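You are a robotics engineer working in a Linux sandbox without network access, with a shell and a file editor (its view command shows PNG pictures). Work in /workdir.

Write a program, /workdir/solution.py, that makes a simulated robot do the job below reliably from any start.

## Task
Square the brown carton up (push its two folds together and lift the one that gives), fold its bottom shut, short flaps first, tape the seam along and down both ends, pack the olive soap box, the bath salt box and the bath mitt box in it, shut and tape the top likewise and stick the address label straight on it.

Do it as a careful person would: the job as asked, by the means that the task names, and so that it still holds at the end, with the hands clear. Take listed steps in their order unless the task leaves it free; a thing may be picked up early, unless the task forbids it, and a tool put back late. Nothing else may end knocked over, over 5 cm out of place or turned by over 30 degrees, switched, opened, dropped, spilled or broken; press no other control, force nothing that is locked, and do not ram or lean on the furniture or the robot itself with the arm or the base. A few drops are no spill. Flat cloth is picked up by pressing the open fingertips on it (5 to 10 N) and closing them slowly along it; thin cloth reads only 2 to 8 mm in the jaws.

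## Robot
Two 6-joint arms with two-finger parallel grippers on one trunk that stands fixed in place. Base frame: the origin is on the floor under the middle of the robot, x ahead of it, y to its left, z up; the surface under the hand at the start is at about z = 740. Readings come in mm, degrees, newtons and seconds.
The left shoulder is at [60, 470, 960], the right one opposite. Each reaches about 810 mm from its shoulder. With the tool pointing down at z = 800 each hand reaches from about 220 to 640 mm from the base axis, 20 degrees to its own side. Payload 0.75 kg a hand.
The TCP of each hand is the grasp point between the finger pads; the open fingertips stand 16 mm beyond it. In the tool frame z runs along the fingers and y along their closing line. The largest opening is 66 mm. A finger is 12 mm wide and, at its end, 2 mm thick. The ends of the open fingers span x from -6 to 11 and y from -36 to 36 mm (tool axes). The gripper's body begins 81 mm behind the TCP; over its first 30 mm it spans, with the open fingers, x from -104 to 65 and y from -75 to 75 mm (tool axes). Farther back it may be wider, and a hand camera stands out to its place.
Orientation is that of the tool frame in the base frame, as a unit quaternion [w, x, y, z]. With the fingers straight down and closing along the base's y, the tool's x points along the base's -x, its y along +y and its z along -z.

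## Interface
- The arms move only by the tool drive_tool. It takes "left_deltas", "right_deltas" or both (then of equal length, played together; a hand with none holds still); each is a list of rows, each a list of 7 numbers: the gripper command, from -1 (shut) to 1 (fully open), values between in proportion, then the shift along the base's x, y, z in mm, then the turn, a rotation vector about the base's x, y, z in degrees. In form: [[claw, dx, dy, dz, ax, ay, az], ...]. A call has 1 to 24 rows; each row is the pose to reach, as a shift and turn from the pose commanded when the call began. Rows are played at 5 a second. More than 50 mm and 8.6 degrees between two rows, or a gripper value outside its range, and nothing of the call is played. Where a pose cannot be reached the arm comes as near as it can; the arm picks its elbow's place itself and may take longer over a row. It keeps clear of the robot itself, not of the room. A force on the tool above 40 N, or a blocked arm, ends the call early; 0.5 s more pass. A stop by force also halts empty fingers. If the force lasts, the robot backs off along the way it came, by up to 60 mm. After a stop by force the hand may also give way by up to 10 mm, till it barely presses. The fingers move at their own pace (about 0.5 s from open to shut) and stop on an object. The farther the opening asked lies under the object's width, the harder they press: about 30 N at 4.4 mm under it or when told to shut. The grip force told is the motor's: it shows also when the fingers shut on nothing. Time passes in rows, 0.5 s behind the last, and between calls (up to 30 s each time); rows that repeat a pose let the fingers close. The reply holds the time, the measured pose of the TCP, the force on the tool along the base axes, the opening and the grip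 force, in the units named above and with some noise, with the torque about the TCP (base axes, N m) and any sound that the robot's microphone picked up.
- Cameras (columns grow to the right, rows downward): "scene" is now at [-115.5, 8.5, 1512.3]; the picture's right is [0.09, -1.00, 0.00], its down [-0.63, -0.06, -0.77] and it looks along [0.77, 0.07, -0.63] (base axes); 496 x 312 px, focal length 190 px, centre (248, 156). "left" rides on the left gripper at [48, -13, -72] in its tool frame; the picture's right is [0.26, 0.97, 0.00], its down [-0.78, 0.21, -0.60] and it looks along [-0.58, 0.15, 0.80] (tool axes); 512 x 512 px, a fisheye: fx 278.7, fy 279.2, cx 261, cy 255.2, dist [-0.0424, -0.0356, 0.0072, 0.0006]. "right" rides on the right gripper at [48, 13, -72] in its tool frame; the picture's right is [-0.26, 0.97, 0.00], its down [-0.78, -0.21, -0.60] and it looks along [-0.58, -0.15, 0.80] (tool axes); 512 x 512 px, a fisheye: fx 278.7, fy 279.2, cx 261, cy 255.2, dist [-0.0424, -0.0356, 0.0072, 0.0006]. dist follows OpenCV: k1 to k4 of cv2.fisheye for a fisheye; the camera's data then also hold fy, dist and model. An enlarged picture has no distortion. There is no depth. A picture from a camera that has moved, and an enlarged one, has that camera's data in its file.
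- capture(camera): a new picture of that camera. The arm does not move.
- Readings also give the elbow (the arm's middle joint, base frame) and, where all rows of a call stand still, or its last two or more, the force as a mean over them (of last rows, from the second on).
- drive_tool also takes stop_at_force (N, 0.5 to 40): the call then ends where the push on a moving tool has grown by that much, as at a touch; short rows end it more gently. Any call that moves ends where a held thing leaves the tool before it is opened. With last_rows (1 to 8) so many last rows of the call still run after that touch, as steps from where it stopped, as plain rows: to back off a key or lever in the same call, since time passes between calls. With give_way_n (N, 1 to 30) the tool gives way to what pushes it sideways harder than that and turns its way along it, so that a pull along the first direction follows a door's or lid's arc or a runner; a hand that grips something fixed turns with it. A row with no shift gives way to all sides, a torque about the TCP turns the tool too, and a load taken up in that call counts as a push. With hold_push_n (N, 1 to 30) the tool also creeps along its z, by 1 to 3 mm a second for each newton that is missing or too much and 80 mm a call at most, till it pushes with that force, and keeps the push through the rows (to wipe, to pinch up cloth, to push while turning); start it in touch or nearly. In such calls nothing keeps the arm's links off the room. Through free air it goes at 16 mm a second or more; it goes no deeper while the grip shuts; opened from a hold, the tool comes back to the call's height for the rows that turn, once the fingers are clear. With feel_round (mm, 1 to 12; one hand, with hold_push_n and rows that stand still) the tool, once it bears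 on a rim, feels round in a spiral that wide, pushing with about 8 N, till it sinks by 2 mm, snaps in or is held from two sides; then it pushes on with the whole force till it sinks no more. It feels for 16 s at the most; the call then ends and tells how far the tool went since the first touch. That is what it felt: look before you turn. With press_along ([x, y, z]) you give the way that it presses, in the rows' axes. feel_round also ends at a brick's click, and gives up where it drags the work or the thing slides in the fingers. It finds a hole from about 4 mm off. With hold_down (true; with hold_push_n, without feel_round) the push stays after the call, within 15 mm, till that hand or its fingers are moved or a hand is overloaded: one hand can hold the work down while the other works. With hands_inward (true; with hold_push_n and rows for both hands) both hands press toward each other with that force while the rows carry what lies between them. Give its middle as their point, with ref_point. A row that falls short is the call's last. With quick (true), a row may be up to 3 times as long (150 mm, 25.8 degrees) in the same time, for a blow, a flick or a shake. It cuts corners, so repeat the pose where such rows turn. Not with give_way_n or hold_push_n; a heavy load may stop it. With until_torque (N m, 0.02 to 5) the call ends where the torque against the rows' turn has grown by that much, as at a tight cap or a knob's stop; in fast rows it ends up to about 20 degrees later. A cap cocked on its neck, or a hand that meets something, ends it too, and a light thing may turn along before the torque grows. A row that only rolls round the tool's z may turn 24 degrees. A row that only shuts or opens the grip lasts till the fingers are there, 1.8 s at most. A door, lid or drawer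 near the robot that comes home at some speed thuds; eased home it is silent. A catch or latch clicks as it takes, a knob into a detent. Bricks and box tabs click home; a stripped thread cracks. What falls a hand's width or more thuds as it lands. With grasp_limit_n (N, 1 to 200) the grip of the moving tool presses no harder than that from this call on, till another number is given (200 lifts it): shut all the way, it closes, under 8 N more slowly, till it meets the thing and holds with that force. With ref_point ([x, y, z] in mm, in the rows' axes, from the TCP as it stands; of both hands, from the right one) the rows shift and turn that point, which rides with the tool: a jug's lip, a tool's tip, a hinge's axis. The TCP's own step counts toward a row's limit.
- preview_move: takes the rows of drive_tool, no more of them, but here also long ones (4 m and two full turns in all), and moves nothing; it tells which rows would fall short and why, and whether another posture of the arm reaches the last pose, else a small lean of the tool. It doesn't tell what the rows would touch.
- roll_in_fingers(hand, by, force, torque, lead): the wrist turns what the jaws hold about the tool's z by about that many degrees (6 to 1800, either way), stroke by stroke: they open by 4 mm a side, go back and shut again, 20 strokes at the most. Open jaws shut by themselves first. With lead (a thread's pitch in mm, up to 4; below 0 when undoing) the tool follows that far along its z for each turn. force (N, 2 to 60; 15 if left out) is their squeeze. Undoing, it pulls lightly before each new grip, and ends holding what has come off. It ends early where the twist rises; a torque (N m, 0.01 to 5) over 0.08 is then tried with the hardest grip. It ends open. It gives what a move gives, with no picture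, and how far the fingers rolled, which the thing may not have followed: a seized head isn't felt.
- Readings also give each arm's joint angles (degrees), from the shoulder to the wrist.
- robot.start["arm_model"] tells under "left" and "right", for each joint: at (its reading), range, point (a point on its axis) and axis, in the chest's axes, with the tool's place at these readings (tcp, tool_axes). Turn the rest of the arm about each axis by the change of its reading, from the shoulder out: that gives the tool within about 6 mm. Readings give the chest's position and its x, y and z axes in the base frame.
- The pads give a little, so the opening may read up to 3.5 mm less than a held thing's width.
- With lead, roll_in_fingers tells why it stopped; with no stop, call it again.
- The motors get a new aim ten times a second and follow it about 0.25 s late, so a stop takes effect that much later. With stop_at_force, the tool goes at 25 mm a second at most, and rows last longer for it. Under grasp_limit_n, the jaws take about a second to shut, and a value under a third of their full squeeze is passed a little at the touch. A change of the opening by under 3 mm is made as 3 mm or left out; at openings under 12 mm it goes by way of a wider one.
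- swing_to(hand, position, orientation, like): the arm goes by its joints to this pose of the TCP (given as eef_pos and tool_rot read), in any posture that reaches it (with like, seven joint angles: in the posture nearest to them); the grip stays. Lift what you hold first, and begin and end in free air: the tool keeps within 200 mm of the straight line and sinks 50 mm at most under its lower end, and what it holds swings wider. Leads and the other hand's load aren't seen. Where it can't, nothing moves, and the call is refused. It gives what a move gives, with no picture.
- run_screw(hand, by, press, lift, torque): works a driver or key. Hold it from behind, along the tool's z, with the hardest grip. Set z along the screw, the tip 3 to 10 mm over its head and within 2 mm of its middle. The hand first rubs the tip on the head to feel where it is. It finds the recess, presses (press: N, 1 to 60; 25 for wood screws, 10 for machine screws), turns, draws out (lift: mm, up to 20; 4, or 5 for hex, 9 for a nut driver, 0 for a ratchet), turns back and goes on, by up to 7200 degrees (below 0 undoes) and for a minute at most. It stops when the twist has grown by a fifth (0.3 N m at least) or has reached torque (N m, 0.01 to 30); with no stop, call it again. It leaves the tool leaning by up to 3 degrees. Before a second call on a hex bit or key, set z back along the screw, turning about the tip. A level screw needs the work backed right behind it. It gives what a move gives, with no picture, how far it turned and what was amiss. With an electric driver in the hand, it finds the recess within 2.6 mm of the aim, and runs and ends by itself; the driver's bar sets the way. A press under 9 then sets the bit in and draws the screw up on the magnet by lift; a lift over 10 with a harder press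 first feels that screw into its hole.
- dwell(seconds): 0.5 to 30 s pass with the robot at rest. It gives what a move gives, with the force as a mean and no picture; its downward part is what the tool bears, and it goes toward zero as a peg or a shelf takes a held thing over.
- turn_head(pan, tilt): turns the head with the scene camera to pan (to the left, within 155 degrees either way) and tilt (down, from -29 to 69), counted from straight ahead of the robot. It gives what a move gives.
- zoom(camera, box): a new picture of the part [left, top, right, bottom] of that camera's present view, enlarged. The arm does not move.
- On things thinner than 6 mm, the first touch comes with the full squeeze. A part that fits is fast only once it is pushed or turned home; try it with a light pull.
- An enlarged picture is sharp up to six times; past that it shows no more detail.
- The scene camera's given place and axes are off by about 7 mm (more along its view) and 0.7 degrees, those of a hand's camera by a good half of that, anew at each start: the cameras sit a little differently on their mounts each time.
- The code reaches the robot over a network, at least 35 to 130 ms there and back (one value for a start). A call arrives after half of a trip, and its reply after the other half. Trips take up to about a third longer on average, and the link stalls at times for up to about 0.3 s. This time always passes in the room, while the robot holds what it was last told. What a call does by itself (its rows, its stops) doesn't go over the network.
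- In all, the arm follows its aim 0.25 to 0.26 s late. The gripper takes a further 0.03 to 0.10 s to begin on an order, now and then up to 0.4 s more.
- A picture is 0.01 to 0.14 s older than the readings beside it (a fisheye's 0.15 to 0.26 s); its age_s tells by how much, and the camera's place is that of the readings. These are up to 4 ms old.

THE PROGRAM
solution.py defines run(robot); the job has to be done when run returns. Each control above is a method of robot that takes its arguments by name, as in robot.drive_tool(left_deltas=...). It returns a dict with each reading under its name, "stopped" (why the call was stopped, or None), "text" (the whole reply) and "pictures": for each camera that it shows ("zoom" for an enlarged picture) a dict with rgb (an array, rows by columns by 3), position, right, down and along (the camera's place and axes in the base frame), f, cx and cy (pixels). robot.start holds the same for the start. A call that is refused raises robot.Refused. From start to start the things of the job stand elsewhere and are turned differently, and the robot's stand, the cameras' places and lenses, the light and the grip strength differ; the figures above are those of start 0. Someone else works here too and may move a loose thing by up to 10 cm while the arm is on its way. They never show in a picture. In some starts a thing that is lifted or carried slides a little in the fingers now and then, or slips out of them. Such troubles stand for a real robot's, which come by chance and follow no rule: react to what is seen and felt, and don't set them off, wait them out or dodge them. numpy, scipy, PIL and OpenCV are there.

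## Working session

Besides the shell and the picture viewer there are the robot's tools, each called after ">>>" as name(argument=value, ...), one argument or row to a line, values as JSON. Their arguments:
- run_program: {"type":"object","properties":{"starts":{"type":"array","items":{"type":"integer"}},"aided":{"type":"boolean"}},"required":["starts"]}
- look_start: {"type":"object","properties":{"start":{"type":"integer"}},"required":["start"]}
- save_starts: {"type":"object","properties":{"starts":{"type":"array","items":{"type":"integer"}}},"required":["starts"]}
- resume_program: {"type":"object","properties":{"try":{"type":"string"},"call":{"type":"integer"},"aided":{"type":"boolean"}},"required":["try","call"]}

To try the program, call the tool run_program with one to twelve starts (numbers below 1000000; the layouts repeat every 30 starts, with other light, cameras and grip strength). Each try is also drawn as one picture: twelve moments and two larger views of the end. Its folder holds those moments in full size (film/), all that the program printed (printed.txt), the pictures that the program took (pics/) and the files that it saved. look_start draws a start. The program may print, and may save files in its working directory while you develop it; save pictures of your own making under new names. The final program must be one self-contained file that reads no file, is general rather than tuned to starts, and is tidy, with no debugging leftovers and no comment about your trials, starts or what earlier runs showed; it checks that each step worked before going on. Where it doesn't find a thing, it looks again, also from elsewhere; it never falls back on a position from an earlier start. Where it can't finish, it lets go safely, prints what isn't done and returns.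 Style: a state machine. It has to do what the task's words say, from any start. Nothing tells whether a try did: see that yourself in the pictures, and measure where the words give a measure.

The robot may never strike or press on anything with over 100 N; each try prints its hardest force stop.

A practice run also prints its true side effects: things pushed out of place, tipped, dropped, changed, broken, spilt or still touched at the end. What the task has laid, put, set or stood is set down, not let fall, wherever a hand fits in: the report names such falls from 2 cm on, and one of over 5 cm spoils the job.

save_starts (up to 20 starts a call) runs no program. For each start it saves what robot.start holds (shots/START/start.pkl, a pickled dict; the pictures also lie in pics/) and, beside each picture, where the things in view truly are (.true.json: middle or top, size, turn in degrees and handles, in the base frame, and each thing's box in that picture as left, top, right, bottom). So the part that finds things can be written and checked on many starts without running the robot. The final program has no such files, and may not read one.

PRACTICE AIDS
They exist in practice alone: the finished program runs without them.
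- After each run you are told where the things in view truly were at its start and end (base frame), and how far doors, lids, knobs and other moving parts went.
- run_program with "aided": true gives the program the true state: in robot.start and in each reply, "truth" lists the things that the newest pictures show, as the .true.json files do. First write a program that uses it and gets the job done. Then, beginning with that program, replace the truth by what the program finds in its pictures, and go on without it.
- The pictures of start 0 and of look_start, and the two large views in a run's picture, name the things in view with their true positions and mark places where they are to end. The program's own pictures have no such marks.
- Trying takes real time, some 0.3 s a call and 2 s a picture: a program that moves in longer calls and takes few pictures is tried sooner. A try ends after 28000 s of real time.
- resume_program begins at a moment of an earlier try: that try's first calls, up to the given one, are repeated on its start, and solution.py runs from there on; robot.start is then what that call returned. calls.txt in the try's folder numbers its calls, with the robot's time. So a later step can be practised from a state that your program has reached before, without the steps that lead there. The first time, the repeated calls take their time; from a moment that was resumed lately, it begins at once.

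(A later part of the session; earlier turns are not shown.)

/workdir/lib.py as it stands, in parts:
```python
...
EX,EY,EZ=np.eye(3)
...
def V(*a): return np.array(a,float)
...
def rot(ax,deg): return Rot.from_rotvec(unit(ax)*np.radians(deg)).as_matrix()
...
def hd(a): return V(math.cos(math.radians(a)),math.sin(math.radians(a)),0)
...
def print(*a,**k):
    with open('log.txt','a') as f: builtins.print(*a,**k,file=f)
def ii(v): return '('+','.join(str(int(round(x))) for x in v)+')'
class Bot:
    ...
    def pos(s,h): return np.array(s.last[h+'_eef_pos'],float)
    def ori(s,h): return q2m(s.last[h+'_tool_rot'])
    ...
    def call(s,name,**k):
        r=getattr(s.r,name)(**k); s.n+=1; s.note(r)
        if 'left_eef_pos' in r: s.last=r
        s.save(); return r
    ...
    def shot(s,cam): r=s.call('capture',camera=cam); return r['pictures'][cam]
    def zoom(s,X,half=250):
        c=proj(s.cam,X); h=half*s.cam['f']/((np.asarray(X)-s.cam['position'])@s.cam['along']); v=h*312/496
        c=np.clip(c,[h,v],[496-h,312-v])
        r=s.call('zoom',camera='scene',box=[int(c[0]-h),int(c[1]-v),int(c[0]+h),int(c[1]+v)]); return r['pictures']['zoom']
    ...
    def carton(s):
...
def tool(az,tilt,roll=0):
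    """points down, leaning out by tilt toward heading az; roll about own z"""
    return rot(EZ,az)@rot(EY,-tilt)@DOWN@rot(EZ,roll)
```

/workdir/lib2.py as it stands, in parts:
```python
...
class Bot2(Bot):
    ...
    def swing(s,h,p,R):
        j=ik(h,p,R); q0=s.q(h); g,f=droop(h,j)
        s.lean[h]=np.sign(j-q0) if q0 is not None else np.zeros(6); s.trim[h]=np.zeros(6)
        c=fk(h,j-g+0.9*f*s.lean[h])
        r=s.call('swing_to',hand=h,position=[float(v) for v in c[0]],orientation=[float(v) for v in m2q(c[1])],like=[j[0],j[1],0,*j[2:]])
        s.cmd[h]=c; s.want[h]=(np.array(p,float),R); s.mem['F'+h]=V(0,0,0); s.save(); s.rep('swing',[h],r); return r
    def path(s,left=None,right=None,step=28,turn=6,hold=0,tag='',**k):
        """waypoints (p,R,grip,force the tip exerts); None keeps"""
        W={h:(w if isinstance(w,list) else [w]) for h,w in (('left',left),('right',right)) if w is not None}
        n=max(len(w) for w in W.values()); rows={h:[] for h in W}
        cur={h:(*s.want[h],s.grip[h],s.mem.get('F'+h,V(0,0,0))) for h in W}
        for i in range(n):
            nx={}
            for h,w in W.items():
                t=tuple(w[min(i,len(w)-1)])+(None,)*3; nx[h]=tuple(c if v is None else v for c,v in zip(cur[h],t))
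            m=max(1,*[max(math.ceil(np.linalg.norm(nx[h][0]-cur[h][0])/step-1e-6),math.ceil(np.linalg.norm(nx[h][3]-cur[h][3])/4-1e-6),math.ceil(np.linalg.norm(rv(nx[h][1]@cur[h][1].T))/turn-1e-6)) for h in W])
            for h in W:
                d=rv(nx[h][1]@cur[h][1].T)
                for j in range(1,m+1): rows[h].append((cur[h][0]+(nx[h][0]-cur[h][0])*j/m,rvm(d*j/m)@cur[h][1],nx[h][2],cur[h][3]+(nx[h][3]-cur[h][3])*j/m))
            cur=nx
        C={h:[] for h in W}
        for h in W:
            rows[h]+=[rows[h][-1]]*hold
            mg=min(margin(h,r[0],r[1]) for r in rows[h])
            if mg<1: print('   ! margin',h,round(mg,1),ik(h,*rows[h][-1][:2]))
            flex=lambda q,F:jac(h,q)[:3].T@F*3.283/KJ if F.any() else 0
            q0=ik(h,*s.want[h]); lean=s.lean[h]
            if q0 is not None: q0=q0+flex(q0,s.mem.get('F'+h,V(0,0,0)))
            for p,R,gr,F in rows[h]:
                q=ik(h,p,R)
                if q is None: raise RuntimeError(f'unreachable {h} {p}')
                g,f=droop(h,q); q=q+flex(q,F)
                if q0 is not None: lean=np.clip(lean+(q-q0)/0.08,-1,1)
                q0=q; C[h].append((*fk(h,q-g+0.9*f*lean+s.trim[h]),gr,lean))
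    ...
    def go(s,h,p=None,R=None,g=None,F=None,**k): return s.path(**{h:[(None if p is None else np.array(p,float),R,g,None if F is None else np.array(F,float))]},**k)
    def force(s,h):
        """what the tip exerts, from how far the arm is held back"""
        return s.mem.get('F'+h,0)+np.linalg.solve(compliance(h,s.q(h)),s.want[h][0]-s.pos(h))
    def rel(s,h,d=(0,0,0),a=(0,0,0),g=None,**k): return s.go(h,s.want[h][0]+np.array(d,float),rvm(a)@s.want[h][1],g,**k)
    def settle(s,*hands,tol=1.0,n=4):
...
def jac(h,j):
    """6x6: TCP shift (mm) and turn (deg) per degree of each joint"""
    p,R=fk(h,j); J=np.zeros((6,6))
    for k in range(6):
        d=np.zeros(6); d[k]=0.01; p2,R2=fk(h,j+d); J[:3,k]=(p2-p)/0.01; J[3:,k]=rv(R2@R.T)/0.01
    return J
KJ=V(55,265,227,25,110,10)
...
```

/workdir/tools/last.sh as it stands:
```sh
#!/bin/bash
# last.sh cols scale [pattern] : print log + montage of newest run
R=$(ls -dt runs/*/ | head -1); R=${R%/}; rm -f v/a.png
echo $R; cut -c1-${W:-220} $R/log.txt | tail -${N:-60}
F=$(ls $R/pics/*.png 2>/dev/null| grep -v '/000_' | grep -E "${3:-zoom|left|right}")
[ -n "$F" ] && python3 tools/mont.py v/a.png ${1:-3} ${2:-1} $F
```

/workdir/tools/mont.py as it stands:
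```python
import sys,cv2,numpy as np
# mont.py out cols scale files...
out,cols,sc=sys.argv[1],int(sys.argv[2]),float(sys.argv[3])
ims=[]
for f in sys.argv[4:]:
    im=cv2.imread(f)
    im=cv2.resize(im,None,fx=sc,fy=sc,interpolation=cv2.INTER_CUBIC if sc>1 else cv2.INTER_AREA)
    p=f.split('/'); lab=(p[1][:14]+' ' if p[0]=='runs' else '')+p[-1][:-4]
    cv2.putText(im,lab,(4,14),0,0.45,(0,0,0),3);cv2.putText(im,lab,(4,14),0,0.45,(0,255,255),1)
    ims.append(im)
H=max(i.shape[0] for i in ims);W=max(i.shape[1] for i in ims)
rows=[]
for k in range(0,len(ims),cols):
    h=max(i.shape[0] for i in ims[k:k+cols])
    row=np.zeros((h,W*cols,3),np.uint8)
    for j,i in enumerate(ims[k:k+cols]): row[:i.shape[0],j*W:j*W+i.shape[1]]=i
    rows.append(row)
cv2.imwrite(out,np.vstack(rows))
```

>>> resume_program(
  try="026_start3",
  call=36,
  aided=true,
)

```text
start 3: the program ran to its end; ended at 88 s after 21 calls; force stops 0; side effects: parcel front bottom is still touched; parcel right is still touched; picture: runs/027_start3/film.png
truly, at the start (base frame, mm): olive soap box middle [395.0, 375.0, 776.0], turned -132.0 degrees; brown carton inside top [439.0, 23.0, 813.0], turned -89.0 degrees; bath salt box middle [426.0, 293.0, 781.0], turned -132.0 degrees; bath mitt box middle [507.0, 267.0, 779.0], turned -132.0 degrees; address label middle [475.0, -552.0, 815.0], turned -69.0 degrees; brown carton back bottom flap middle [400.0, -118.0, 751.0], turned to 0.0 degrees (shut 90.0, open 0.0); brown carton back wall middle [484.0, -116.0, 751.0], turned to 178.0 degrees (shut 90.0, open 0.0); brown carton front bottom flap middle [397.0, 22.0, 742.0], turned to 0.0 degrees (shut 90.0, open 0.0); brown carton left bottom flap middle [400.0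, 52.0, 748.0], turned to 0.0 degrees (shut 90.0, open 0.0); brown carton left wall middle [480.0, 54.0, 748.0], turned to 2.0 degrees (shut 90.0, open 0.0); brown carton back top flap middle [568.0, -114.0, 751.0], turned to 0.0 degrees (shut 90.0, open 0.0); red tape gun middle [432.0, -338.0, 769.0], turned -8.0 degrees; gift board middle [439.0, 308.0, 744.0], turned -132.0 degrees; brown carton front top flap middle [565.0, 26.0, 742.0], turned to 0.0 degrees (shut 90.0, open 0.0); brown carton left top flap middle [560.0, 56.0, 748.0], turned to 0.0 degrees (shut 90.0, open 0.0)
truly, at the end (base frame, mm): brown carton middle [480.0, 24.0, 742.0], turned -88.0 degrees; brown carton inside top [438.0, 23.0, 814.0], turned -88.0 degrees; bath salt box middle [426.0, 293.0, 781.0], turned -132.0 degrees; bath mitt box middle [507.0, 267.0, 779.0], turned -132.0 degrees; address label middle [475.0, -552.0, 815.0], turned -69.0 degrees; brown carton front bottom flap middle [396.0, 21.0, 742.0], turned to -0.1 degrees (shut 90.0, open 0.0); brown carton right bottom flap middle [404.0, -138.0, 781.0], turned to -0.1 degrees (shut 90.0, open 0.0); brown carton right wall middle [484.0, -135.0, 781.0], turned to 33.9 degrees (shut 90.0, open 0.0); brown carton back bottom flap middle [408.0, -94.0, 847.0], turned to -40.9 degrees (shut 90.0, open 0.0); brown carton back wall middle [483.0, -92.0, 824.0], turned to 146.1 degrees (shut 90.0, open 0.0); brown carton left bottom flap middle [398.0, 64.0, 784.0], turned to 0.0 degrees (shut 90.0, open 0.0); red tape gun middle [432.0, -338.0, 769.0], turned -8.0 degrees; brown carton back top flap middle [567.0, -90.0, 824.0], turned to 0.0 degrees (shut 90.0, open 0.0); brown carton left wall middle [478.0, 67.0, 784.0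], turned to 33.9 degrees (shut 90.0, open 0.0); brown carton front top flap middle [563.0, 26.0, 742.0], turned to 0.0 degrees (shut 90.0, open 0.0); brown carton left top flap middle [558.0, 69.0, 784.0], turned to 0.0 degrees (shut 90.0, open 0.0)
truly, parts that move: brown carton back bottom flap turns from 90 (shut) to 0 (open) degrees: 0 at the start, -40.9 to 0 on the way, -40.9 at the end; brown carton back wall turns from 90 (shut) to 0 (open) degrees: 178 at the start, 90 to 178 on the way, 146.1 at the end; brown carton front bottom flap turns from 90 (shut) to 0 (open) degrees: 0 at the start, -0.1 to 0.6 on the way, -0.1 at the end; brown carton left bottom flap turns from 90 (shut) to 0 (open) degrees: 0 at the start, 0 to 0 on the way, 0 at the end; brown carton left wall turns from 90 (shut) to 0 (open) degrees: 2 at the start, 2 to 90 on the way, 33.9 at the end; brown carton back top flap turns from 90 (shut) to 0 (open) degrees: 0 at the start, 0 to 0 on the way, 0 at the end; brown carton front top flap turns from 90 (shut) to 0 (open) degrees: 0 at the start, 0 to 0 on the way, 0 at the end; brown carton left top flap turns from 90 (shut) to 0 (open) degrees: 0 at the start, 0 to 0 on the way, 0 at the end
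```

```bash
cd /workdir; tools/last.sh 2 1.3
```

```text
runs/027_start3
dz -1.734538230105386
[42]  R p(445,-223,759) e(0.5,-1.2,1.0) F(-8,-5,4) f(1,1,-2) w0 
[43]  R p(446,-222,760) e(1.7,-0.1,1.5) F(1,-9,-3) f(-1,6,-1) w0 
   T[43] BBF=-41 LW=2 C(480,23,742) yaw=-88 tilt=0
[44]  R p(446,-221,770) e(1.8,0.4,0.6) F(1,-8,-7) f(-2,5,2) w0 
   T[44] BBF=-41 LW=6 C(480,23,742) yaw=-88 tilt=0
[45]  R p(446,-219,782) e(1.8,0.7,0.7) F(2,-8,-6) f(-2,5,2) w0 
   T[45] BBF=-41 LW=11 C(480,23,742) yaw=-88 tilt=0
[46]  R p(446,-212,806) e(1.5,1.9,1.6) F(2,-6,-6) f(-2,5,0) w0 
   T[46] BBF=-41 LW=22 C(480,23,742) yaw=-88 tilt=0
[47]  R p(444,-201,826) e(-0.1,2.6,0.5) F(2,-7,-4) f(-1,5,-1) w0 
   T[47] BBF=-41 LW=32 C(480,24,742) yaw=-88 tilt=1
[48]  R p(443,-179,855) e(-0.9,2.5,0.1) F(2,-3,-6) f(-1,2,0) w0 
   T[48] BBF=-41 LW=46 C(480,24,742) yaw=-88 tilt=1
[49]  R p(441,-150,877) e(-1.7,3.5,0.3) F(-7,-9,1) f(-1,2,-1) w0 
   T[49] BBF=-41 LW=62 C(480,24,742) yaw=-88 tilt=1
[50]  R p(440,-118,890) e(-2.7,1.4,-0.2) F(-7,-8,0) f(2,4,-3) w0 
   T[50] BBF=-41 LW=75 C(480,24,742) yaw=-88 tilt=1
[51]  R p(440,-83,894) e(-1.7,1.0,-0.8) F(-8,-9,2) f(1,2,-3) w0 
   T[51] BBF=-41 LW=90 C(480,24,742) yaw=-88 tilt=0
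[53]  R p(443,-118,882) e(0.8,-1.0,1.1) F(9,7,0) f(1,1,-1) w0 
   T[53] BBF=-41 LW=76 C(480,24,742) yaw=-88 tilt=0
[54]  R p(444,-150,869) e(1.4,-1.9,1.0) F(9,6,0) f(1,1,-1) w0 
   T[54] BBF=-41 LW=62 C(480,24,742) yaw=-88 tilt=0
[55]  R p(445,-178,848) e(1.7,-3.2,0.9) F(9,4,-1) f(1,2,-2) w0 
   T[55] BBF=-41 LW=48 C(480,24,742) yaw=-88 tilt=0
[56]  R p(446,-200,822) e(2.0,-5.1,1.0) F(-1,-3,5) f(2,3,-3) w0 
   T[56] BBF=-41 LW=34 C(480,24,742) yaw=-88 tilt=0
```

View /workdir/v/a.png

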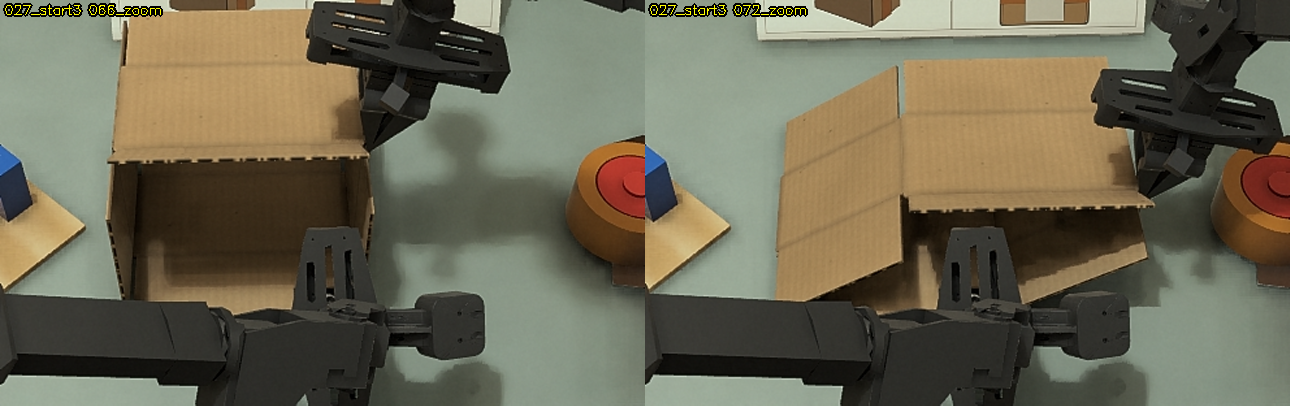

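```bash
cd /workdir
cat > solution.py <<'EOF'
import sys; sys.path.insert(0,'/workdir')
from lib2 import *
def run(robot):
    b=Bot2(robot,('027',51)); b.cut=200
    C=V(480,22,740); yaw=-89; u=hd(yaw); v=hd(yaw+90)
    def tip(X,R,T,d):
        s,c=math.sin(math.radians(T)),math.cos(math.radians(T))
        return X-d*(16*s+2*c)+EZ*(16*c-2*s)
    T=12; R=tool(yaw+180,T,90); H=C+100*u-40*v+EZ*3.5; dz=-1.7
    def arc(a,fr,ft,r=138):
        s,c=math.sin(math.radians(a)),math.cos(math.radians(a)); e=c*u+s*EZ
        return (tip(H+r*e+EZ*dz,R,T,-u),None,None,-fr*e+ft*(c*EZ-s*u))
    for a in (90,97,104,111):
        b.path(right=arc(a,0,3,128),step=5); b.carton()
    b.zoom(C+70*u,300); b.carton()
    b.call('dwell',seconds=20); b.carton()
    for a in (90,75,60,45,30,15):
        b.path(right=arc(a,0,0,128 if a>40 else 146),step=8); b.carton()
    b.rel('right',(0,-20,80)); b.carton()
    b.zoom(C+70*u,300)
EOF
python3 tools/dry.py
```

```text
dry done 25
```

>>> resume_program(
  try="027_start3",
  call=51,
  aided=true,
)

```text
start 3: the program ran to its end; ended at 119 s after 14 calls; force stops 0; side effects: parcel front bottom is still touched; picture: runs/028_start3/film.png
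truly, at the start (base frame, mm): olive soap box middle [395.0, 375.0, 776.0], turned -132.0 degrees; brown carton inside top [439.0, 23.0, 813.0], turned -89.0 degrees; bath salt box middle [426.0, 293.0, 781.0], turned -132.0 degrees; bath mitt box middle [507.0, 267.0, 779.0], turned -132.0 degrees; address label middle [475.0, -552.0, 815.0], turned -69.0 degrees; brown carton back bottom flap middle [400.0, -118.0, 751.0], turned to 0.0 degrees (shut 90.0, open 0.0); brown carton back wall middle [484.0, -116.0, 751.0], turned to 178.0 degrees (shut 90.0, open 0.0); brown carton front bottom flap middle [397.0, 22.0, 742.0], turned to 0.0 degrees (shut 90.0, open 0.0); brown carton left bottom flap middle [400.0, 52.0, 748.0], turned to 0.0 degrees (shut 90.0, open 0.0); brown carton left wall middle [480.0, 54.0, 748.0], turned to 2.0 degrees (shut 90.0, open 0.0); brown carton back top flap middle [568.0, -114.0, 751.0], turned to 0.0 degrees (shut 90.0, open 0.0); red tape gun middle [432.0, -338.0, 769.0], turned -8.0 degrees; gift board middle [439.0, 308.0, 744.0], turned -132.0 degrees; brown carton front top flap middle [565.0, 26.0, 742.0], turned to 0.0 degrees (shut 90.0, open 0.0); brown carton left top flap middle [560.0, 56.0, 748.0], turned to 0.0 degrees (shut 90.0, open 0.0)
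truly, at the end (base frame, mm): brown carton middle [479.0, 24.0, 742.0], turned -88.0 degrees; brown carton inside top [437.0, 23.0, 814.0], turned -88.0 degrees; bath salt box middle [426.0, 293.0, 781.0], turned -132.0 degrees; bath mitt box middle [507.0, 267.0, 779.0], turned -132.0 degrees; address label middle [475.0, -552.0, 815.0], turned -69.0 degrees; brown carton front bottom flap middle [396.0, 22.0, 742.0], turned to -0.1 degrees (shut 90.0, open 0.0); brown carton right bottom flap middle [404.0, -117.0, 802.0], turned to -7.5 degrees (shut 90.0, open 0.0); red tape gun middle [432.0, -338.0, 769.0], turned -8.0 degrees; brown carton back bottom flap middle [406.0, -43.0, 893.0], turned to -40.8 degrees (shut 90.0, open 0.0); brown carton right wall middle [484.0, -110.0, 805.0], turned to 62.1 degrees (shut 90.0, open 0.0); brown carton left bottom flap middle [397.0, 91.0, 807.0], turned to 0.0 degrees (shut 90.0, open 0.0); brown carton back wall middle [481.0, -41.0, 869.0], turned to 117.9 degrees (shut 90.0, open 0.0); brown carton left wall middle [477.0, 93.0, 807.0], turned to 62.1 degrees (shut 90.0, open 0.0); brown carton right top flap middle [563.0, -107.0, 805.0], turned to -0.0 degrees (shut 90.0, open 0.0); brown carton front top flap middle [563.0, 27.0, 742.0], turned to 0.0 degrees (shut 90.0, open 0.0); brown carton back top flap middle [565.0, -38.0, 869.0], turned to 0.0 degrees (shut 90.0, open 0.0)
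truly, parts that move: brown carton back bottom flap turns from 90 (shut) to 0 (open) degrees: 0 at the start, -40.9 to 0 on the way, -40.8 at the end; brown carton back wall turns from 90 (shut) to 0 (open) degrees: 178 at the start, 70.5 to 178 on the way, 117.9 at the end; brown carton front bottom flap turns from 90 (shut) to 0 (open) degrees: 0 at the start, -0.1 to 0.6 on the way, -0.1 at the end; brown carton left bottom flap turns from 90 (shut) to 0 (open) degrees: 0 at the start, 0 to 0 on the way, 0 at the end; brown carton left wall turns from 90 (shut) to 0 (open) degrees: 2 at the start, 2 to 109.5 on the way, 62.1 at the end; brown carton back top flap turns from 90 (shut) to 0 (open) degrees: 0 at the start, 0 to 0 on the way, 0 at the end; brown carton front top flap turns from 90 (shut) to 0 (open) degrees: 0 at the start, 0 to 0 on the way, 0 at the end; brown carton left top flap turns from 90 (shut) to 0 (open) degrees: 0 at the start, 0 to 0 on the way, 0 at the end
```

```bash
cd /workdir; tools/last.sh 2 1.3
```

```text
runs/028_start3
[52]  R p(437,-77,888) e(-5.1,7.4,3.3) F(2,1,4) f(0,1,-1) w0 
   T[52] BBF=-41 LW=93 C(480,24,742) yaw=-88 tilt=0
[53]  R p(436,-64,887) e(-5.5,4.8,2.5) F(-9,-11,1) f(2,4,-3) w0 
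   T[53] BBF=-41 LW=99 C(480,24,742) yaw=-88 tilt=0 RBF=-2
[54]  R p(440,-53,883) e(-1.4,0.4,1.6) F(-9,-12,0) f(2,5,-3) w0 
   T[54] BBF=-41 LW=104 C(480,24,742) yaw=-88 tilt=0 RBF=-10
[55]  R p(445,-42,878) e(3.8,-4.4,1.4) F(-9,-15,1) f(1,5,-3) w0 
   T[55] BBF=-41 LW=109 C(480,24,742) yaw=-88 tilt=0 RBF=-17
   T[56] BBF=-41 LW=109 C(480,24,742) yaw=-88 tilt=0 RBF=-17
   T[57] BBF=-41 LW=110 C(479,24,742) yaw=-88 tilt=0 RBF=-19
[58]  R p(443,-86,884) e(1.4,-1.7,-1.1) F(11,10,-2) f(0,0,1) w0 
   T[58] BBF=-41 LW=90 C(479,24,742) yaw=-88 tilt=0 RBF=-8
[59]  R p(443,-117,880) e(0.6,-0.2,-0.9) F(11,9,-2) f(-1,-1,1) w0 
   T[59] BBF=-41 LW=77 C(479,24,742) yaw=-88 tilt=0 RBF=-8
[60]  R p(443,-147,867) e(0.4,0.8,-1.2) F(9,6,-2) f(-2,-2,2) w0 
   T[60] BBF=-41 LW=64 C(479,24,742) yaw=-88 tilt=0 RBF=-8
[61]  R p(443,-175,847) e(-0.6,-0.2,-0.3) F(9,6,-4) f(1,0,0) w0 
   T[61] BBF=-41 LW=62 C(479,24,742) yaw=-88 tilt=0 RBF=-8
[62]  R p(444,-211,830) e(-0.4,-0.9,-0.3) F(5,3,-4) f(1,1,0) w0 
   T[62] BBF=-41 LW=62 C(479,24,742) yaw=-88 tilt=0 RBF=-8
[63]  R p(444,-225,795) e(-0.1,0.4,0.6) F(1,0,3) f(0,0,-1) w0 
   T[63] BBF=-41 LW=62 C(479,24,742) yaw=-88 tilt=0 RBF=-8
[64]  R p(444,-248,873) e(-0.4,-2.5,-2.2) F(1,0,-6) f(0,1,2) w0 
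   T[64] BBF=-41 LW=62 C(479,24,742) yaw=-88 tilt=0 RBF=-8
```

```bash
cd /workdir; cat > solution.py <<'EOF'
import sys; sys.path.insert(0,'/workdir')
from lib2 import *
def run(robot):
    b=Bot2(robot,('027',51)); b.cut=200; b.quiet=True
    C=V(480,22,740); yaw=-89; u=hd(yaw); v=hd(yaw+90)
    def tip(X,R,T,d):
        s,c=math.sin(math.radians(T)),math.cos(math.radians(T))
        return X-d*(16*s+2*c)+EZ*(16*c-2*s)
    T=12; R=tool(yaw+180,T,90); dz=-1.7
    def arc(a,fr=0,ft=0,r=138,vv=-40,R=R,T=T):
        H=C+100*u+vv*v+EZ*3.5
        s,c=math.sin(math.radians(a)),math.cos(math.radians(a)); e=c*u+s*EZ
        return (tip(H+r*e+EZ*dz,R,T,-u),R,None,-fr*e+ft*(c*EZ-s*u))
    b.path(right=[arc(a,r=r) for a,r in ((80,138),(65,142),(50,150),(35,160),(20,160))],step=12); b.carton(); print('^ quick 90')
    T2=35; R2=tool(yaw+180,T2,90)
    A=lambda a,ft=0,r=125:arc(a,0,ft,r,0,R2,T2)
    b.path(right=[A(25,0,175)])
    def cyc(top,wait):
        b.path(right=[A(a,2,min(150,max(125,200-2*a))) for a in list(range(30,top,10))+[top]],step=15); b.carton()
        if wait: b.call('dwell',seconds=wait); b.carton()
        b.path(right=[A(a,0,min(160,max(125,220-2*a))) for a in range(top-10,25,-10)],step=15); b.carton(); print('^',top,wait)
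    cyc(88,0); cyc(88,30); cyc(105,0); cyc(120,0); cyc(133,0)
    b.call('dwell',seconds=20); b.carton()
    b.zoom(C+70*u,300)
EOF
python3 tools/dry.py
```

```text
dry done 20
```

>>> resume_program(
  try="027_start3",
  call=51,
  aided=true,
)

```text
start 3: the program ran to its end; ended at 179 s after 15 calls; force stops 0; side effects: parcel front bottom is still touched; parcel right bottom is still touched; picture: runs/029_start3/film.png
truly, at the start (base frame, mm): olive soap box middle [395.0, 375.0, 776.0], turned -132.0 degrees; brown carton inside top [439.0, 23.0, 813.0], turned -89.0 degrees; bath salt box middle [426.0, 293.0, 781.0], turned -132.0 degrees; bath mitt box middle [507.0, 267.0, 779.0], turned -132.0 degrees; address label middle [475.0, -552.0, 815.0], turned -69.0 degrees; brown carton back bottom flap middle [400.0, -118.0, 751.0], turned to 0.0 degrees (shut 90.0, open 0.0); brown carton back wall middle [484.0, -116.0, 751.0], turned to 178.0 degrees (shut 90.0, open 0.0); brown carton front bottom flap middle [397.0, 22.0, 742.0], turned to 0.0 degrees (shut 90.0, open 0.0); brown carton left bottom flap middle [400.0, 52.0, 748.0], turned to 0.0 degrees (shut 90.0, open 0.0); brown carton left wall middle [480.0, 54.0, 748.0], turned to 2.0 degrees (shut 90.0, open 0.0); brown carton back top flap middle [568.0, -114.0, 751.0], turned to 0.0 degrees (shut 90.0, open 0.0); red tape gun middle [432.0, -338.0, 769.0], turned -8.0 degrees; gift board middle [439.0, 308.0, 744.0], turned -132.0 degrees; brown carton front top flap middle [565.0, 26.0, 742.0], turned to 0.0 degrees (shut 90.0, open 0.0); brown carton left top flap middle [560.0, 56.0, 748.0], turned to 0.0 degrees (shut 90.0, open 0.0)
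truly, at the end (base frame, mm): brown carton middle [476.0, 29.0, 742.0], turned -86.0 degrees; brown carton inside top [434.0, 26.0, 814.0], turned -86.0 degrees; bath salt box middle [426.0, 293.0, 781.0], turned -132.0 degrees; bath mitt box middle [507.0, 267.0, 779.0], turned -132.0 degrees; address label middle [475.0, -552.0, 815.0], turned -69.0 degrees; brown carton right bottom flap middle [401.0, -48.0, 808.0], turned to -2.7 degrees (shut 90.0, open 0.0); brown carton front bottom flap middle [392.0, 23.0, 742.0], turned to -0.1 degrees (shut 90.0, open 0.0); brown carton right wall middle [481.0, -41.0, 807.0], turned to 116.5 degrees (shut 90.0, open 0.0); red tape gun middle [432.0, -338.0, 769.0], turned -8.0 degrees; brown carton back bottom flap middle [396.0, 86.0, 894.0], turned to -40.6 degrees (shut 90.0, open 0.0); brown carton right top flap middle [560.0, -36.0, 807.0], turned to -0.0 degrees (shut 90.0, open 0.0); brown carton back wall middle [471.0, 91.0, 871.0], turned to 63.5 degrees (shut 90.0, open 0.0); brown carton left bottom flap middle [387.0, 156.0, 806.0], turned to 0.0 degrees (shut 90.0, open 0.0); brown carton front top flap middle [559.0, 35.0, 742.0], turned to 0.1 degrees (shut 90.0, open 0.0); brown carton left wall middle [466.0, 162.0, 806.0], turned to 116.5 degrees (shut 90.0, open 0.0); brown carton back top flap middle [555.0, 97.0, 871.0], turned to 0.0 degrees (shut 90.0, open 0.0)
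truly, parts that move: brown carton back bottom flap turns from 90 (shut) to 0 (open) degrees: 0 at the start, -40.9 to 0 on the way, -40.6 at the end; brown carton back wall turns from 90 (shut) to 0 (open) degrees: 178 at the start, 48.9 to 178 on the way, 63.5 at the end; brown carton front bottom flap turns from 90 (shut) to 0 (open) degrees: 0 at the start, -0.1 to 0 on the way, -0.1 at the end; brown carton left bottom flap turns from 90 (shut) to 0 (open) degrees: 0 at the start, 0 to 0 on the way, 0 at the end; brown carton left wall turns from 90 (shut) to 0 (open) degrees: 2 at the start, 2 to 131.1 on the way, 116.5 at the end; brown carton back top flap turns from 90 (shut) to 0 (open) degrees: 0 at the start, 0 to 0 on the way, 0 at the end; brown carton front top flap turns from 90 (shut) to 0 (open) degrees: 0 at the start, 0 to 0.1 on the way, 0.1 at the end; brown carton left top flap turns from 90 (shut) to 0 (open) degrees: 0 at the start, 0 to 0 on the way, 0 at the end
```

```bash
cd /workdir; tools/last.sh 2 1.3
```

```text
runs/029_start3
   T[52] BBF=-41 LW=35 C(480,24,742) yaw=-88 tilt=0
^ quick 90
   T[54] BBF=-41 LW=89 C(476,28,742) yaw=-86 tilt=0
   T[55] BBF=-41 LW=37 C(476,28,742) yaw=-86 tilt=0
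^ 88 0
   T[56] BBF=-41 LW=88 C(476,29,742) yaw=-86 tilt=0
   T[57] BBF=-41 LW=88 C(476,29,742) yaw=-86 tilt=0
   T[58] BBF=-41 LW=42 C(476,29,742) yaw=-86 tilt=0
^ 88 30
   T[59] BBF=-41 LW=101 C(476,29,742) yaw=-86 tilt=0 RBF=-6
   T[60] BBF=-41 LW=46 C(476,29,742) yaw=-86 tilt=0 RBF=-1
^ 105 0
   T[61] BBF=-41 LW=116 C(476,29,742) yaw=-86 tilt=0 RBF=-13
   T[62] BBF=-41 LW=106 C(476,29,742) yaw=-86 tilt=0 RBF=-2
^ 120 0
   T[63] BBF=-41 LW=131 C(476,29,742) yaw=-86 tilt=0 RBF=-3
   T[64] BBF=-41 LW=117 C(476,29,742) yaw=-86 tilt=0 RBF=-3
^ 133 0
   T[65] BBF=-41 LW=116 C(476,29,742) yaw=-86 tilt=0 RBF=-3
```

```bash
cd /workdir
ls runs/005_start14/pics runs/006_start14/pics; cat runs/006_start14/log.txt | tail -30 | cut -c1-200
```

```text
runs/005_start14/pics:
000_left.json
000_left.png
000_right.json
000_right.png
000_scene.json
000_scene.png
005_scene.json
005_scene.png
008_left.json
008_left.png
012_left.json
012_left.png
015_left.json
015_left.png
019_left.json
019_left.png
022_left.json
022_left.png
026_left.json
026_left.png
029_left.json
029_left.png
033_left.json
033_left.png
036_left.json
036_left.png
040_left.json
040_left.png
044_left.json
044_left.png
047_left.json
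047_left.png
051_left.json
051_left.png
054_left.json
054_left.png
059_right.json
059_right.png
063_right.json
063_right.png
067_right.json
067_right.png
070_right.json
070_right.png
074_right.json
074_right.png
077_right.json
077_right.png
081_right.json
081_right.png
084_right.json
084_right.png
088_right.json
088_right.png
091_right.json
091_right.png
095_right.json
095_right.png
098_right.json
098_right.png
102_right.json
102_right.png
105_right.json
105_right.png

runs/006_start14/pics:
000_left.json
000_left.png
000_right.json
000_right.png
000_scene.json
000_scene.png
005_scene.json
005_scene.png
009_right.json
009_right.png
014_right.json
014_right.png
015_zoom.json
015_zoom.png
017_right.json
017_right.png
020_scene.json
020_scene.png
021_right.json
021_right.png
024_scene.json
024_scene.png
026_scene.json
026_scene.png
027_zoom.json
027_zoom.png
029_scene.json
029_scene.png
030_zoom.json
030_zoom.png
032_scene.json
032_scene.png
033_zoom.json
033_zoom.png
035_scene.json
035_scene.png
036_zoom.json
036_zoom.png
038_scene.json
038_scene.png
039_zoom.json
039_zoom.pngcat: runs/006_start14/log.txt: No such file or directory
```

```bash
cd /workdir; P=runs/006_start14/pics; python3 tools/mont.py v/a.png 3 1.05 $P/009_right.png $P/015_zoom.png $P/027_zoom.png $P/033_zoom.png $P/036_zoom.png $P/039_zoom.png; cat tools/vis.py; cat tools/maps.py
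```

```text
import sys; sys.path.insert(0,'/workdir')
from lib import *
import cv2,json
from builtins import print
def load(f):
    p={k:(np.array(v) if isinstance(v,list) else v) for k,v in json.load(open(f[:-4]+'.json')).items()}
    p['bgr']=cv2.imread(f); p['rgb']=p['bgr'][...,::-1].copy(); return p
def rect(p,O,a,b,w,h,res=0.4,grid=20):
    """plane through O; picture right=a, up=b"""
    xs=np.arange(-w/2,w/2,res); ys=np.arange(h/2,-h/2,-res); X,Y=np.meshgrid(xs,ys)
    uv=proj(p,O+X[...,None]*a+Y[...,None]*b).astype(np.float32)-0.5
    im=cv2.remap(p['bgr'],uv[...,0],uv[...,1],cv2.INTER_CUBIC); o=im.copy()
    if grid:
        for x in np.arange(-(w//2//grid)*grid,w/2,grid):
            c=int((x+w/2)/res); cv2.line(o,(c,0),(c,len(ys)),(255,255,0),1); cv2.putText(im,str(int(x)),(c+1,len(ys)-4),0,0.35,(0,255,255))
        for y in np.arange(-(h//2//grid)*grid,h/2,grid):
            r=int((h/2-y)/res); cv2.line(o,(0,r),(len(xs),r),(255,255,0),1); cv2.putText(im,str(int(y)),(1,r-2),0,0.35,(0,255,255))
        im=cv2.addWeighted(im,0.75,o,0.25,0)
    return im
import sys; sys.path.insert(0,'/workdir'); sys.path.insert(0,'/workdir/tools')
from vis import *
import json,glob,cv2,numpy as np
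from builtins import print
out=[]
for s in map(int,sys.argv[1:]):
    f=sorted(glob.glob(f'/workdir/shots/{s}/pics/*scene.png'))[0]; p=load(f)
    d=json.load(open(f.replace('.png','.true.json'))); d=d if isinstance(d,list) else d['things']
    X,Y=np.meshgrid(np.arange(950,100,-3.),np.arange(800,-800,-3.),indexing='ij')
    uv=proj(p,np.stack([X,Y,X*0+740],-1)).astype(np.float32)
    im=cv2.remap(p['rgb'],uv[...,0],uv[...,1],cv2.INTER_CUBIC)[...,::-1].copy()
    px=lambda q:(int((800-q[1])/3),int((950-q[0])/3))
    for x in (200,400,600): cv2.line(im,px((x,800)),px((x,760)),(0,255,255),1)
    for t in d:
        if 'size' in t and 'centre' in t:
            a=hd(t['yaw']); b=hd(t['yaw']+90); c=V(*t['centre']); L,W=t['size'][:2]
            if t['name']=='brown carton': c=c+70*a; L,W=340,236
            cv2.polylines(im,[np.array([px(c+i*a*L/2+j*b*W/2) for i,j in((1,1),(1,-1),(-1,-1),(-1,1))])],True,(0,255,0),1)
    for y in (470,-470): cv2.circle(im,px((60,y)),200,(255,128,0),1)
    cv2.putText(im,str(s),(5,20),0,0.7,(0,255,255),2); out.append(im)
while len(out)%3: out.append(out[0]*0)
cv2.imwrite('/workdir/v/a.png',np.vstack([np.hstack(out[i:i+3]) for i in range(0,len(out),3)]))
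```

View /workdir/v/a.png

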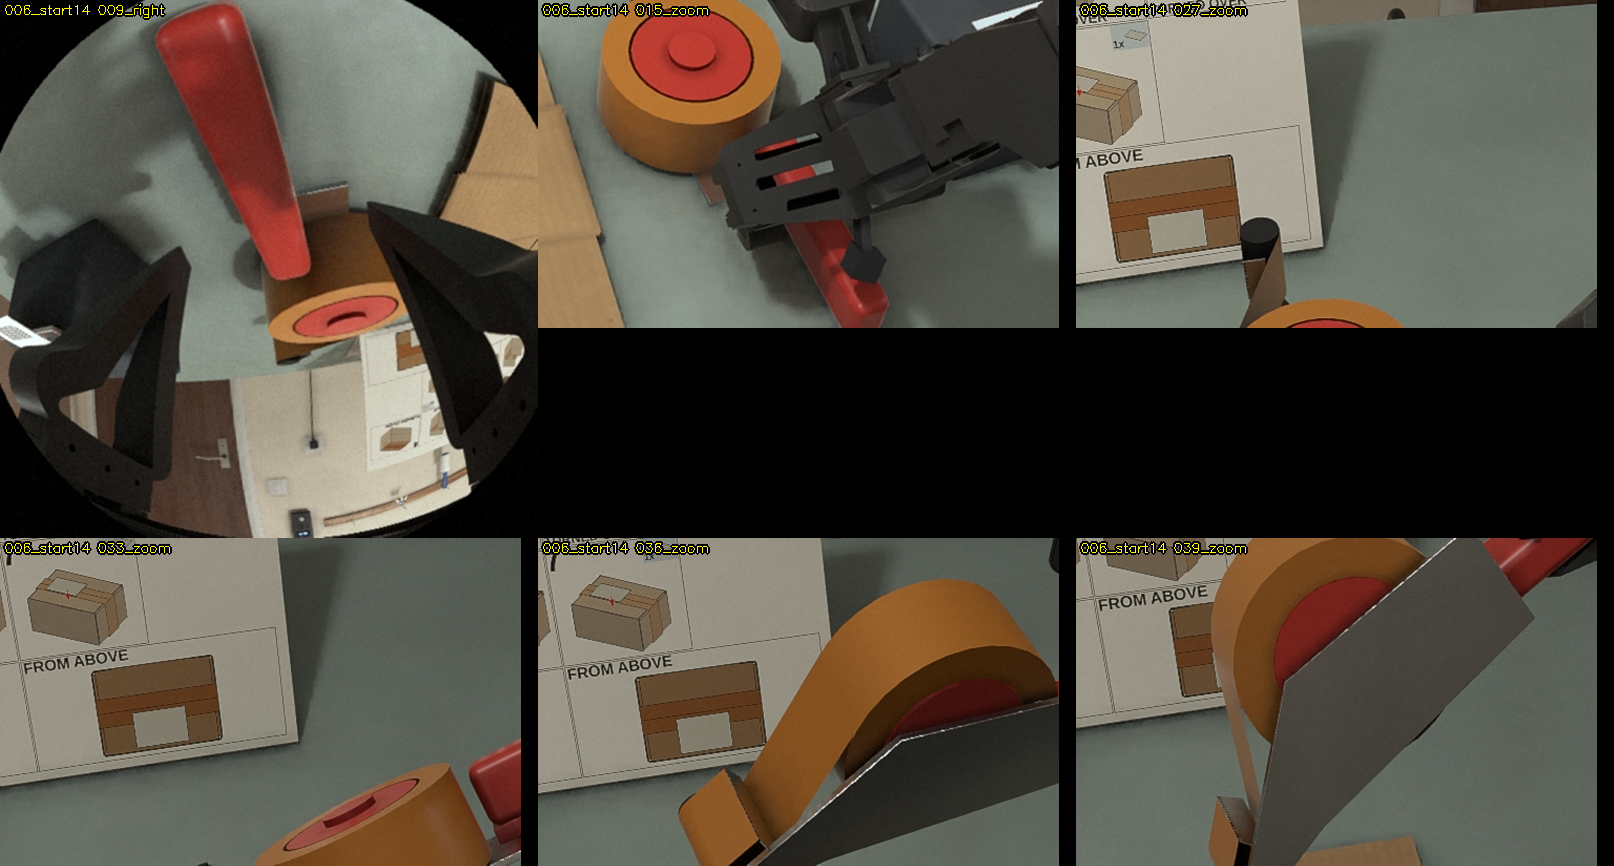

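```bash
cd /workdir; python3 - <<'EOF'
s=open('lib2.py').read()
s=s.replace("""        cur={h:(*s.want[h],s.grip[h],s.mem.get('F'+h,V(0,0,0))) for h in W}""","""        cur={h:(*s.want[h],s.grip[h],six(s.mem.get('F'+h,V(0,0,0)))) for h in W}""")
s=s.replace("""nx[h]=tuple(c if v is None else v for c,v in zip(cur[h],t))
""","""nx[h]=tuple(c if v is None else v for c,v in zip(cur[h],t)); nx[h]=nx[h][:3]+(six(nx[h][3]),)
""")
s=s.replace("np.linalg.norm(nx[h][3]-cur[h][3])/4","np.linalg.norm((nx[h][3]-cur[h][3])[:3])/4")
s=s.replace("flex=lambda q,F:jac(h,q)[:3].T@F*3.283/KJ if F.any() else 0","flex=lambda q,F:jac(h,q).T@(six(F)*V(1,1,1,.01745,.01745,.01745))*3.283/KJ if F.any() else 0")
s=s.replace("return s.mem.get('F'+h,0)+","return six(s.mem.get('F'+h,V(0,0,0)))[:3]+")
s+='''
def six(F): return np.r_[F,0,0,0] if len(F)==3 else np.asarray(F,float)
def wrench(F,arm): return np.r_[F,np.cross(arm,F)]
'''
open('lib2.py','w').write(s)
EOF
cat > solution.py <<'EOF'
import sys; sys.path.insert(0,'/workdir')
from lib2 import *
def run(robot):
    b=Bot2(robot,('016',5)); b.cut=200; b.quiet=True
    C=V(481,24,740); yaw=-89; u=hd(yaw); v=hd(yaw+90)
    G0=rot(EZ,-8); g0=V(432,-338,769); tau=25
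    R=G0@tool(0,tau); P=g0+G0@V(-54,-18,-22)-16*R[:,2]
    b.swing('right',P-90*R[:,2],R); b.go('right',P-40*R[:,2],g=0.5); b.settle('right'); b.go('right',P,step=10); b.settle('right')
    b.quiet=False
    b.go('right',g=-1,hold=4)
    Rg=G0.T@b.ori('right'); pg=G0.T@(b.pos('right')-g0)-V(137,-51,0); com=V(20,-5,0)-V(137,-51,0)
    def gun(X,t,lean,F=V(0,0,0)):
        Z=np.cross(t,-EZ); A=-math.sin(math.radians(lean))*t-math.cos(math.radians(lean))*EZ
        G=np.column_stack([A,np.cross(Z,A),Z]); return at(X,G,F)
    def at(X,G,F=V(0,0,0)): return (X+G@pg,G@Rg,None,wrench(5*EZ,G@(com-pg))+wrench(F,-G@pg))
    def tell():
        t=b.truth['red tape gun']; print('  gun',ii(t['centre']),t['yaw'],t['tilt'],[k for k in b.truth if 'tape' in k])
    X0=g0+G0@V(137,-51,0)
    b.path(right=[at(X0+EZ*5,G0),at(X0+EZ*120,G0)],step=15); b.shot('scene'); tell()
    Rl=tool(-60,30,0); Pl=C-50*u+EZ*(9+14)
    b.swing('left',Pl+EZ*80,Rl); b.go('left',Pl+EZ*5,g=-1); b.go('left',Pl,F=(0,0,-15),step=4)
    t=-u; S=C+215*u+EZ*(12+12)
    b.path(right=[gun(S+EZ*90,t,20)]); b.zoom(S+EZ*120,260); tell()
    b.path(right=[gun(S+EZ*6,t,20),gun(S,t,20,-8*EZ)],step=8); b.zoom(S+EZ*60,200); tell()
    for d in (20,50,90):
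        b.path(right=[gun(S+t*d,t,20,-8*EZ)],step=6); tell()
    b.zoom(S+t*50+EZ*40,200)
    for l in (0,-20,-35,-45,-55):
        b.path(right=[gun(S+t*90+EZ*(0 if l>-40 else (-l-40)*1.2),t,l,-4*EZ)],turn=4); tell()
    b.zoom(S+t*50+EZ*40,200)
    b.path(right=[gun(S+t*120+EZ*40,t,-55)],step=8); b.zoom(S+t*50+EZ*40,200)
EOF
python3 tools/dry.py
```

```text
   ! margin right -0.1 [  53.8   16.1   93.6  -74.3   57.2 -102.8] <- [15]  R p(478,-176,1032) e(0.0,0.0,0.0) F(0,0,0) f(0,0,5) w66 
   ! margin right -2.0 [  24.5   26.3  135.7 -177.    58.    56.6] <- [28]  R p(494,-282,868) e(0.0,0.0,0.0) F(0,0,0) f(0,0,1) w66 
   ! margin right -0.7 [  29.9   22.8  133.4 -170.2   52.4   53.5] <- [30]  R p(493,-252,890) e(0.0,0.0,0.0) F(0,0,0) f(0,0,5) w66 
dry done 32
```

```bash
cd /workdir; sed -i 's/t=-u; S=C+215\*u+EZ\*(12+12)/t=hd(135); S=C+205*u+35*v+EZ*(12+12)/' solution.py; python3 tools/dry.py
```

```text
   ! margin right -3.9 [  36.3   14.4  116.2 -178.9   17.2  -22.8] <- [17]  R p(499,-149,961) e(0.0,0.0,0.0) F(0,0,0) f(0,0,-3) w66 
   ! margin right -1.5 [  39.4   14.   116.8 -169.3   17.7  -30.7] <- [19]  R p(485,-135,961) e(0.0,0.0,0.0) F(0,0,0) f(0,0,-3) w66 
   ! margin right -4.8 [ 34.9  13.9 115.6 146.7  16.7  27.9] <- [23]  R p(485,-135,962) e(0.0,0.0,0.0) F(0,0,0) f(0,0,1) w66 
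dry done 31
```

>>> resume_program(
  try="016_start3",
  call=5,
  aided=true,
)

```text
start 3: the program ran to its end; ended at 43 s after 32 calls; force stops 0; side effects: parcel left is still touched; parcel gun is still touched; picture: runs/030_start3/film.png
truly, at the start (base frame, mm): olive soap box middle [395.0, 375.0, 776.0], turned -132.0 degrees; brown carton inside top [439.0, 23.0, 813.0], turned -89.0 degrees; bath salt box middle [426.0, 293.0, 781.0], turned -132.0 degrees; bath mitt box middle [507.0, 267.0, 779.0], turned -132.0 degrees; address label middle [475.0, -552.0, 815.0], turned -69.0 degrees; brown carton back bottom flap middle [400.0, -118.0, 751.0], turned to 0.0 degrees (shut 90.0, open 0.0); brown carton back wall middle [484.0, -116.0, 751.0], turned to 178.0 degrees (shut 90.0, open 0.0); brown carton front bottom flap middle [397.0, 22.0, 742.0], turned to 0.0 degrees (shut 90.0, open 0.0); brown carton left bottom flap middle [400.0, 52.0, 748.0], turned to 0.0 degrees (shut 90.0, open 0.0); brown carton left wall middle [480.0, 54.0, 748.0], turned to 2.0 degrees (shut 90.0, open 0.0); brown carton back top flap middle [568.0, -114.0, 751.0], turned to 0.0 degrees (shut 90.0, open 0.0); red tape gun middle [432.0, -338.0, 769.0], turned -8.0 degrees; gift board middle [439.0, 308.0, 744.0], turned -132.0 degrees; brown carton front top flap middle [565.0, 26.0, 742.0], turned to 0.0 degrees (shut 90.0, open 0.0); brown carton left top flap middle [560.0, 56.0, 748.0], turned to 0.0 degrees (shut 90.0, open 0.0)
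truly, at the end (base frame, mm): olive soap box middle [395.0, 375.0, 776.0], turned -132.0 degrees; brown carton inside top [439.0, 23.0, 813.0], turned -89.0 degrees; bath salt box middle [426.0, 293.0, 781.0], turned -132.0 degrees; bath mitt box middle [507.0, 267.0, 779.0], turned -132.0 degrees; address label middle [475.0, -552.0, 815.0], turned -69.0 degrees; brown carton left wall middle [480.0, 54.0, 748.0], turned to 2.0 degrees (shut 90.0, open 0.0); brown carton left bottom flap middle [400.0, 52.0, 748.0], turned to 0.0 degrees (shut 90.0, open 0.0); red tape gun middle [479.0, -102.0, 1040.0], turned 31.0 degrees; brown carton left top flap middle [560.0, 56.0, 748.0], turned to 0.0 degrees (shut 90.0, open 0.0); brown carton front bottom flap middle [397.0, 22.0, 742.0], turned to 0.0 degrees (shut 90.0, open 0.0); brown carton front top flap middle [565.0, 26.0, 742.0], turned to 0.0 degrees (shut 90.0, open 0.0); brown carton back wall middle [484.0, -116.0, 751.0], turned to 178.0 degrees (shut 90.0, open 0.0); brown carton back bottom flap middle [400.0, -118.0, 751.0], turned to 0.0 degrees (shut 90.0, open 0.0); brown carton back top flap middle [568.0, -114.0, 751.0], turned to 0.0 degrees (shut 90.0, open 0.0); gift board middle [439.0, 308.0, 744.0], turned -132.0 degrees; carton leaflet middle [820.0, -39.0, 873.0], turned -88.0 degrees
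truly, parts that move: brown carton back bottom flap turns from 90 (shut) to 0 (open) degrees: 0 at the start, 0 to 0 on the way, 0 at the end; brown carton back wall turns from 90 (shut) to 0 (open) degrees: 178 at the start, 178 to 178 on the way, 178 at the end; brown carton front bottom flap turns from 90 (shut) to 0 (open) degrees: 0 at the start, 0 to 0 on the way, 0 at the end; brown carton left bottom flap turns from 90 (shut) to 0 (open) degrees: 0 at the start, 0 to 0 on the way, 0 at the end; brown carton left wall turns from 90 (shut) to 0 (open) degrees: 2 at the start, 2 to 2 on the way, 2 at the end; brown carton back top flap turns from 90 (shut) to 0 (open) degrees: 0 at the start, 0 to 0 on the way, 0 at the end; brown carton front top flap turns from 90 (shut) to 0 (open) degrees: 0 at the start, 0 to 0 on the way, 0 at the end; brown carton left top flap turns from 90 (shut) to 0 (open) degrees: 0 at the start, 0 to 0 on the way, 0 at the end
```

```bash
cd /workdir; tools/last.sh 3 1.05
```

```text
runs/030_start3
[16]  R p(368,-347,761) e(-1.6,0.5,-0.7) F(5,3,-2) f(1,0,0) w22 
[17]  R p(368,-346,881) e(0.3,1.1,0.6) F(2,2,-11) f(0,0,5) w22 
  gun (428,-342,876) -9.0 12 ['red tape gun']
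[19] swing L p(478,73,844) e(-2.0,-1.4,1.0) F(-8,6,2) f(2,-2,-2) w66 
[20]  L p(478,73,768) e(-1.9,-0.7,0.2) F(-5,4,4) f(2,-2,-2) w0 
[21]  L p(478,74,765) e(-2.0,-0.3,2.1) F(3,-1,23) f(5,-5,-21) w0 
[22]  R p(497,-146,1058) e(-2.6,2.4,5.4) F(-7,-4,-1) f(5,3,2) w22 
  gun (528,-170,1009) -14.0 100 ['red tape gun']
   ! margin right -4.9 [ 36.2  14.2 115.9 179.9  16.5 -22.8]
[24]  R p(497,-146,1058) e(-2.2,2.3,95.6) F(-6,-4,0) f(44,31,-54) w22 right hand out of reach, approached as far as the arm can: row 1 (row 1: the arm can't take that pose from this posture; short by 13.0 mm and 0.0 degr
  gun (528,-170,1010) -14.0 100 ['red tape gun']
   ! margin right -2.6 [  39.4   13.9  116.5 -170.2   17.   -31.1]
[26]  R p(487,-130,1062) e(1.5,4.3,99.2) F(2,1,-3) f(21,16,-53) w22 
  gun (518,-153,1013) -12.0 101 ['red tape gun']
[27]  R p(467,-108,1061) e(2.8,4.8,98.0) F(6,5,-7) f(15,13,-52) w22 
  gun (498,-132,1012) -12.0 101 ['red tape gun']
[28]  R p(437,-81,1062) e(1.8,4.0,99.1) F(-4,-5,-3) f(20,20,-53) w22 
  gun (469,-105,1013) -13.0 100 ['red tape gun']
   ! margin right -3.0 [ 34.8  13.8 115.2 144.3  16.6  29. ]
[30]  R p(467,-106,1064) e(-17.9,28.0,101.1) F(3,0,-5) f(23,14,-48) w22 right hand out of reach, approached as far as the arm can: row 3 (row 3: the arm can't take that pose from this posture; short by 4.0 mm and 1.0 deg
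  gun (495,-124,1013) 6.0 102 ['red tape gun']
[31]  R p(469,-108,1066) e(-62.9,73.4,125.9) F(2,1,-4) f(55,28,-61) w22 right hand out of reach, approached as far as the arm can: row 1 (row 1: the arm can't take that pose from this posture; short by 11.0 mm and 3.0 de
  gun (496,-124,1014) 10.0 103 ['red tape gun']
[32]  R p(474,-111,1070) e(-88.3,100.5,161.4) F(4,2,-5) f(81,41,-78) w22 right hand out of reach, approached as far as the arm can: row 1 (row 1: joint 4 at its end (1 is at the shoulder); short by 8.0 mm and 2.0 degrees
  gun (499,-125,1016) 17.0 104 ['red tape gun']
[33]  R p(474,-111,1070) e(-103.8,116.2,182.6) F(4,4,-4) f(100,51,-88) w22 right hand out of reach, approached as far as the arm can: row 1 (row 1: joint 4 at its end (1 is at the shoulder); short by 9.0 mm and 3.0 degre
  gun (500,-125,1017) 18.0 104 ['red tape gun']
[34]  R p(475,-112,1070) e(-116.0,128.1,200.6) F(3,4,-2) f(115,60,-98) w22 right hand out of reach, approached as far as the arm can: row 1 (row 1: the arm can't take that pose from this posture; short by 7.0 mm and 3.0 
  gun (500,-125,1016) 20.0 104 ['red tape gun']
[36]  R p(456,-90,1093) e(-113.0,129.0,201.9) F(4,2,-9) f(46,4,-83) w22 
```

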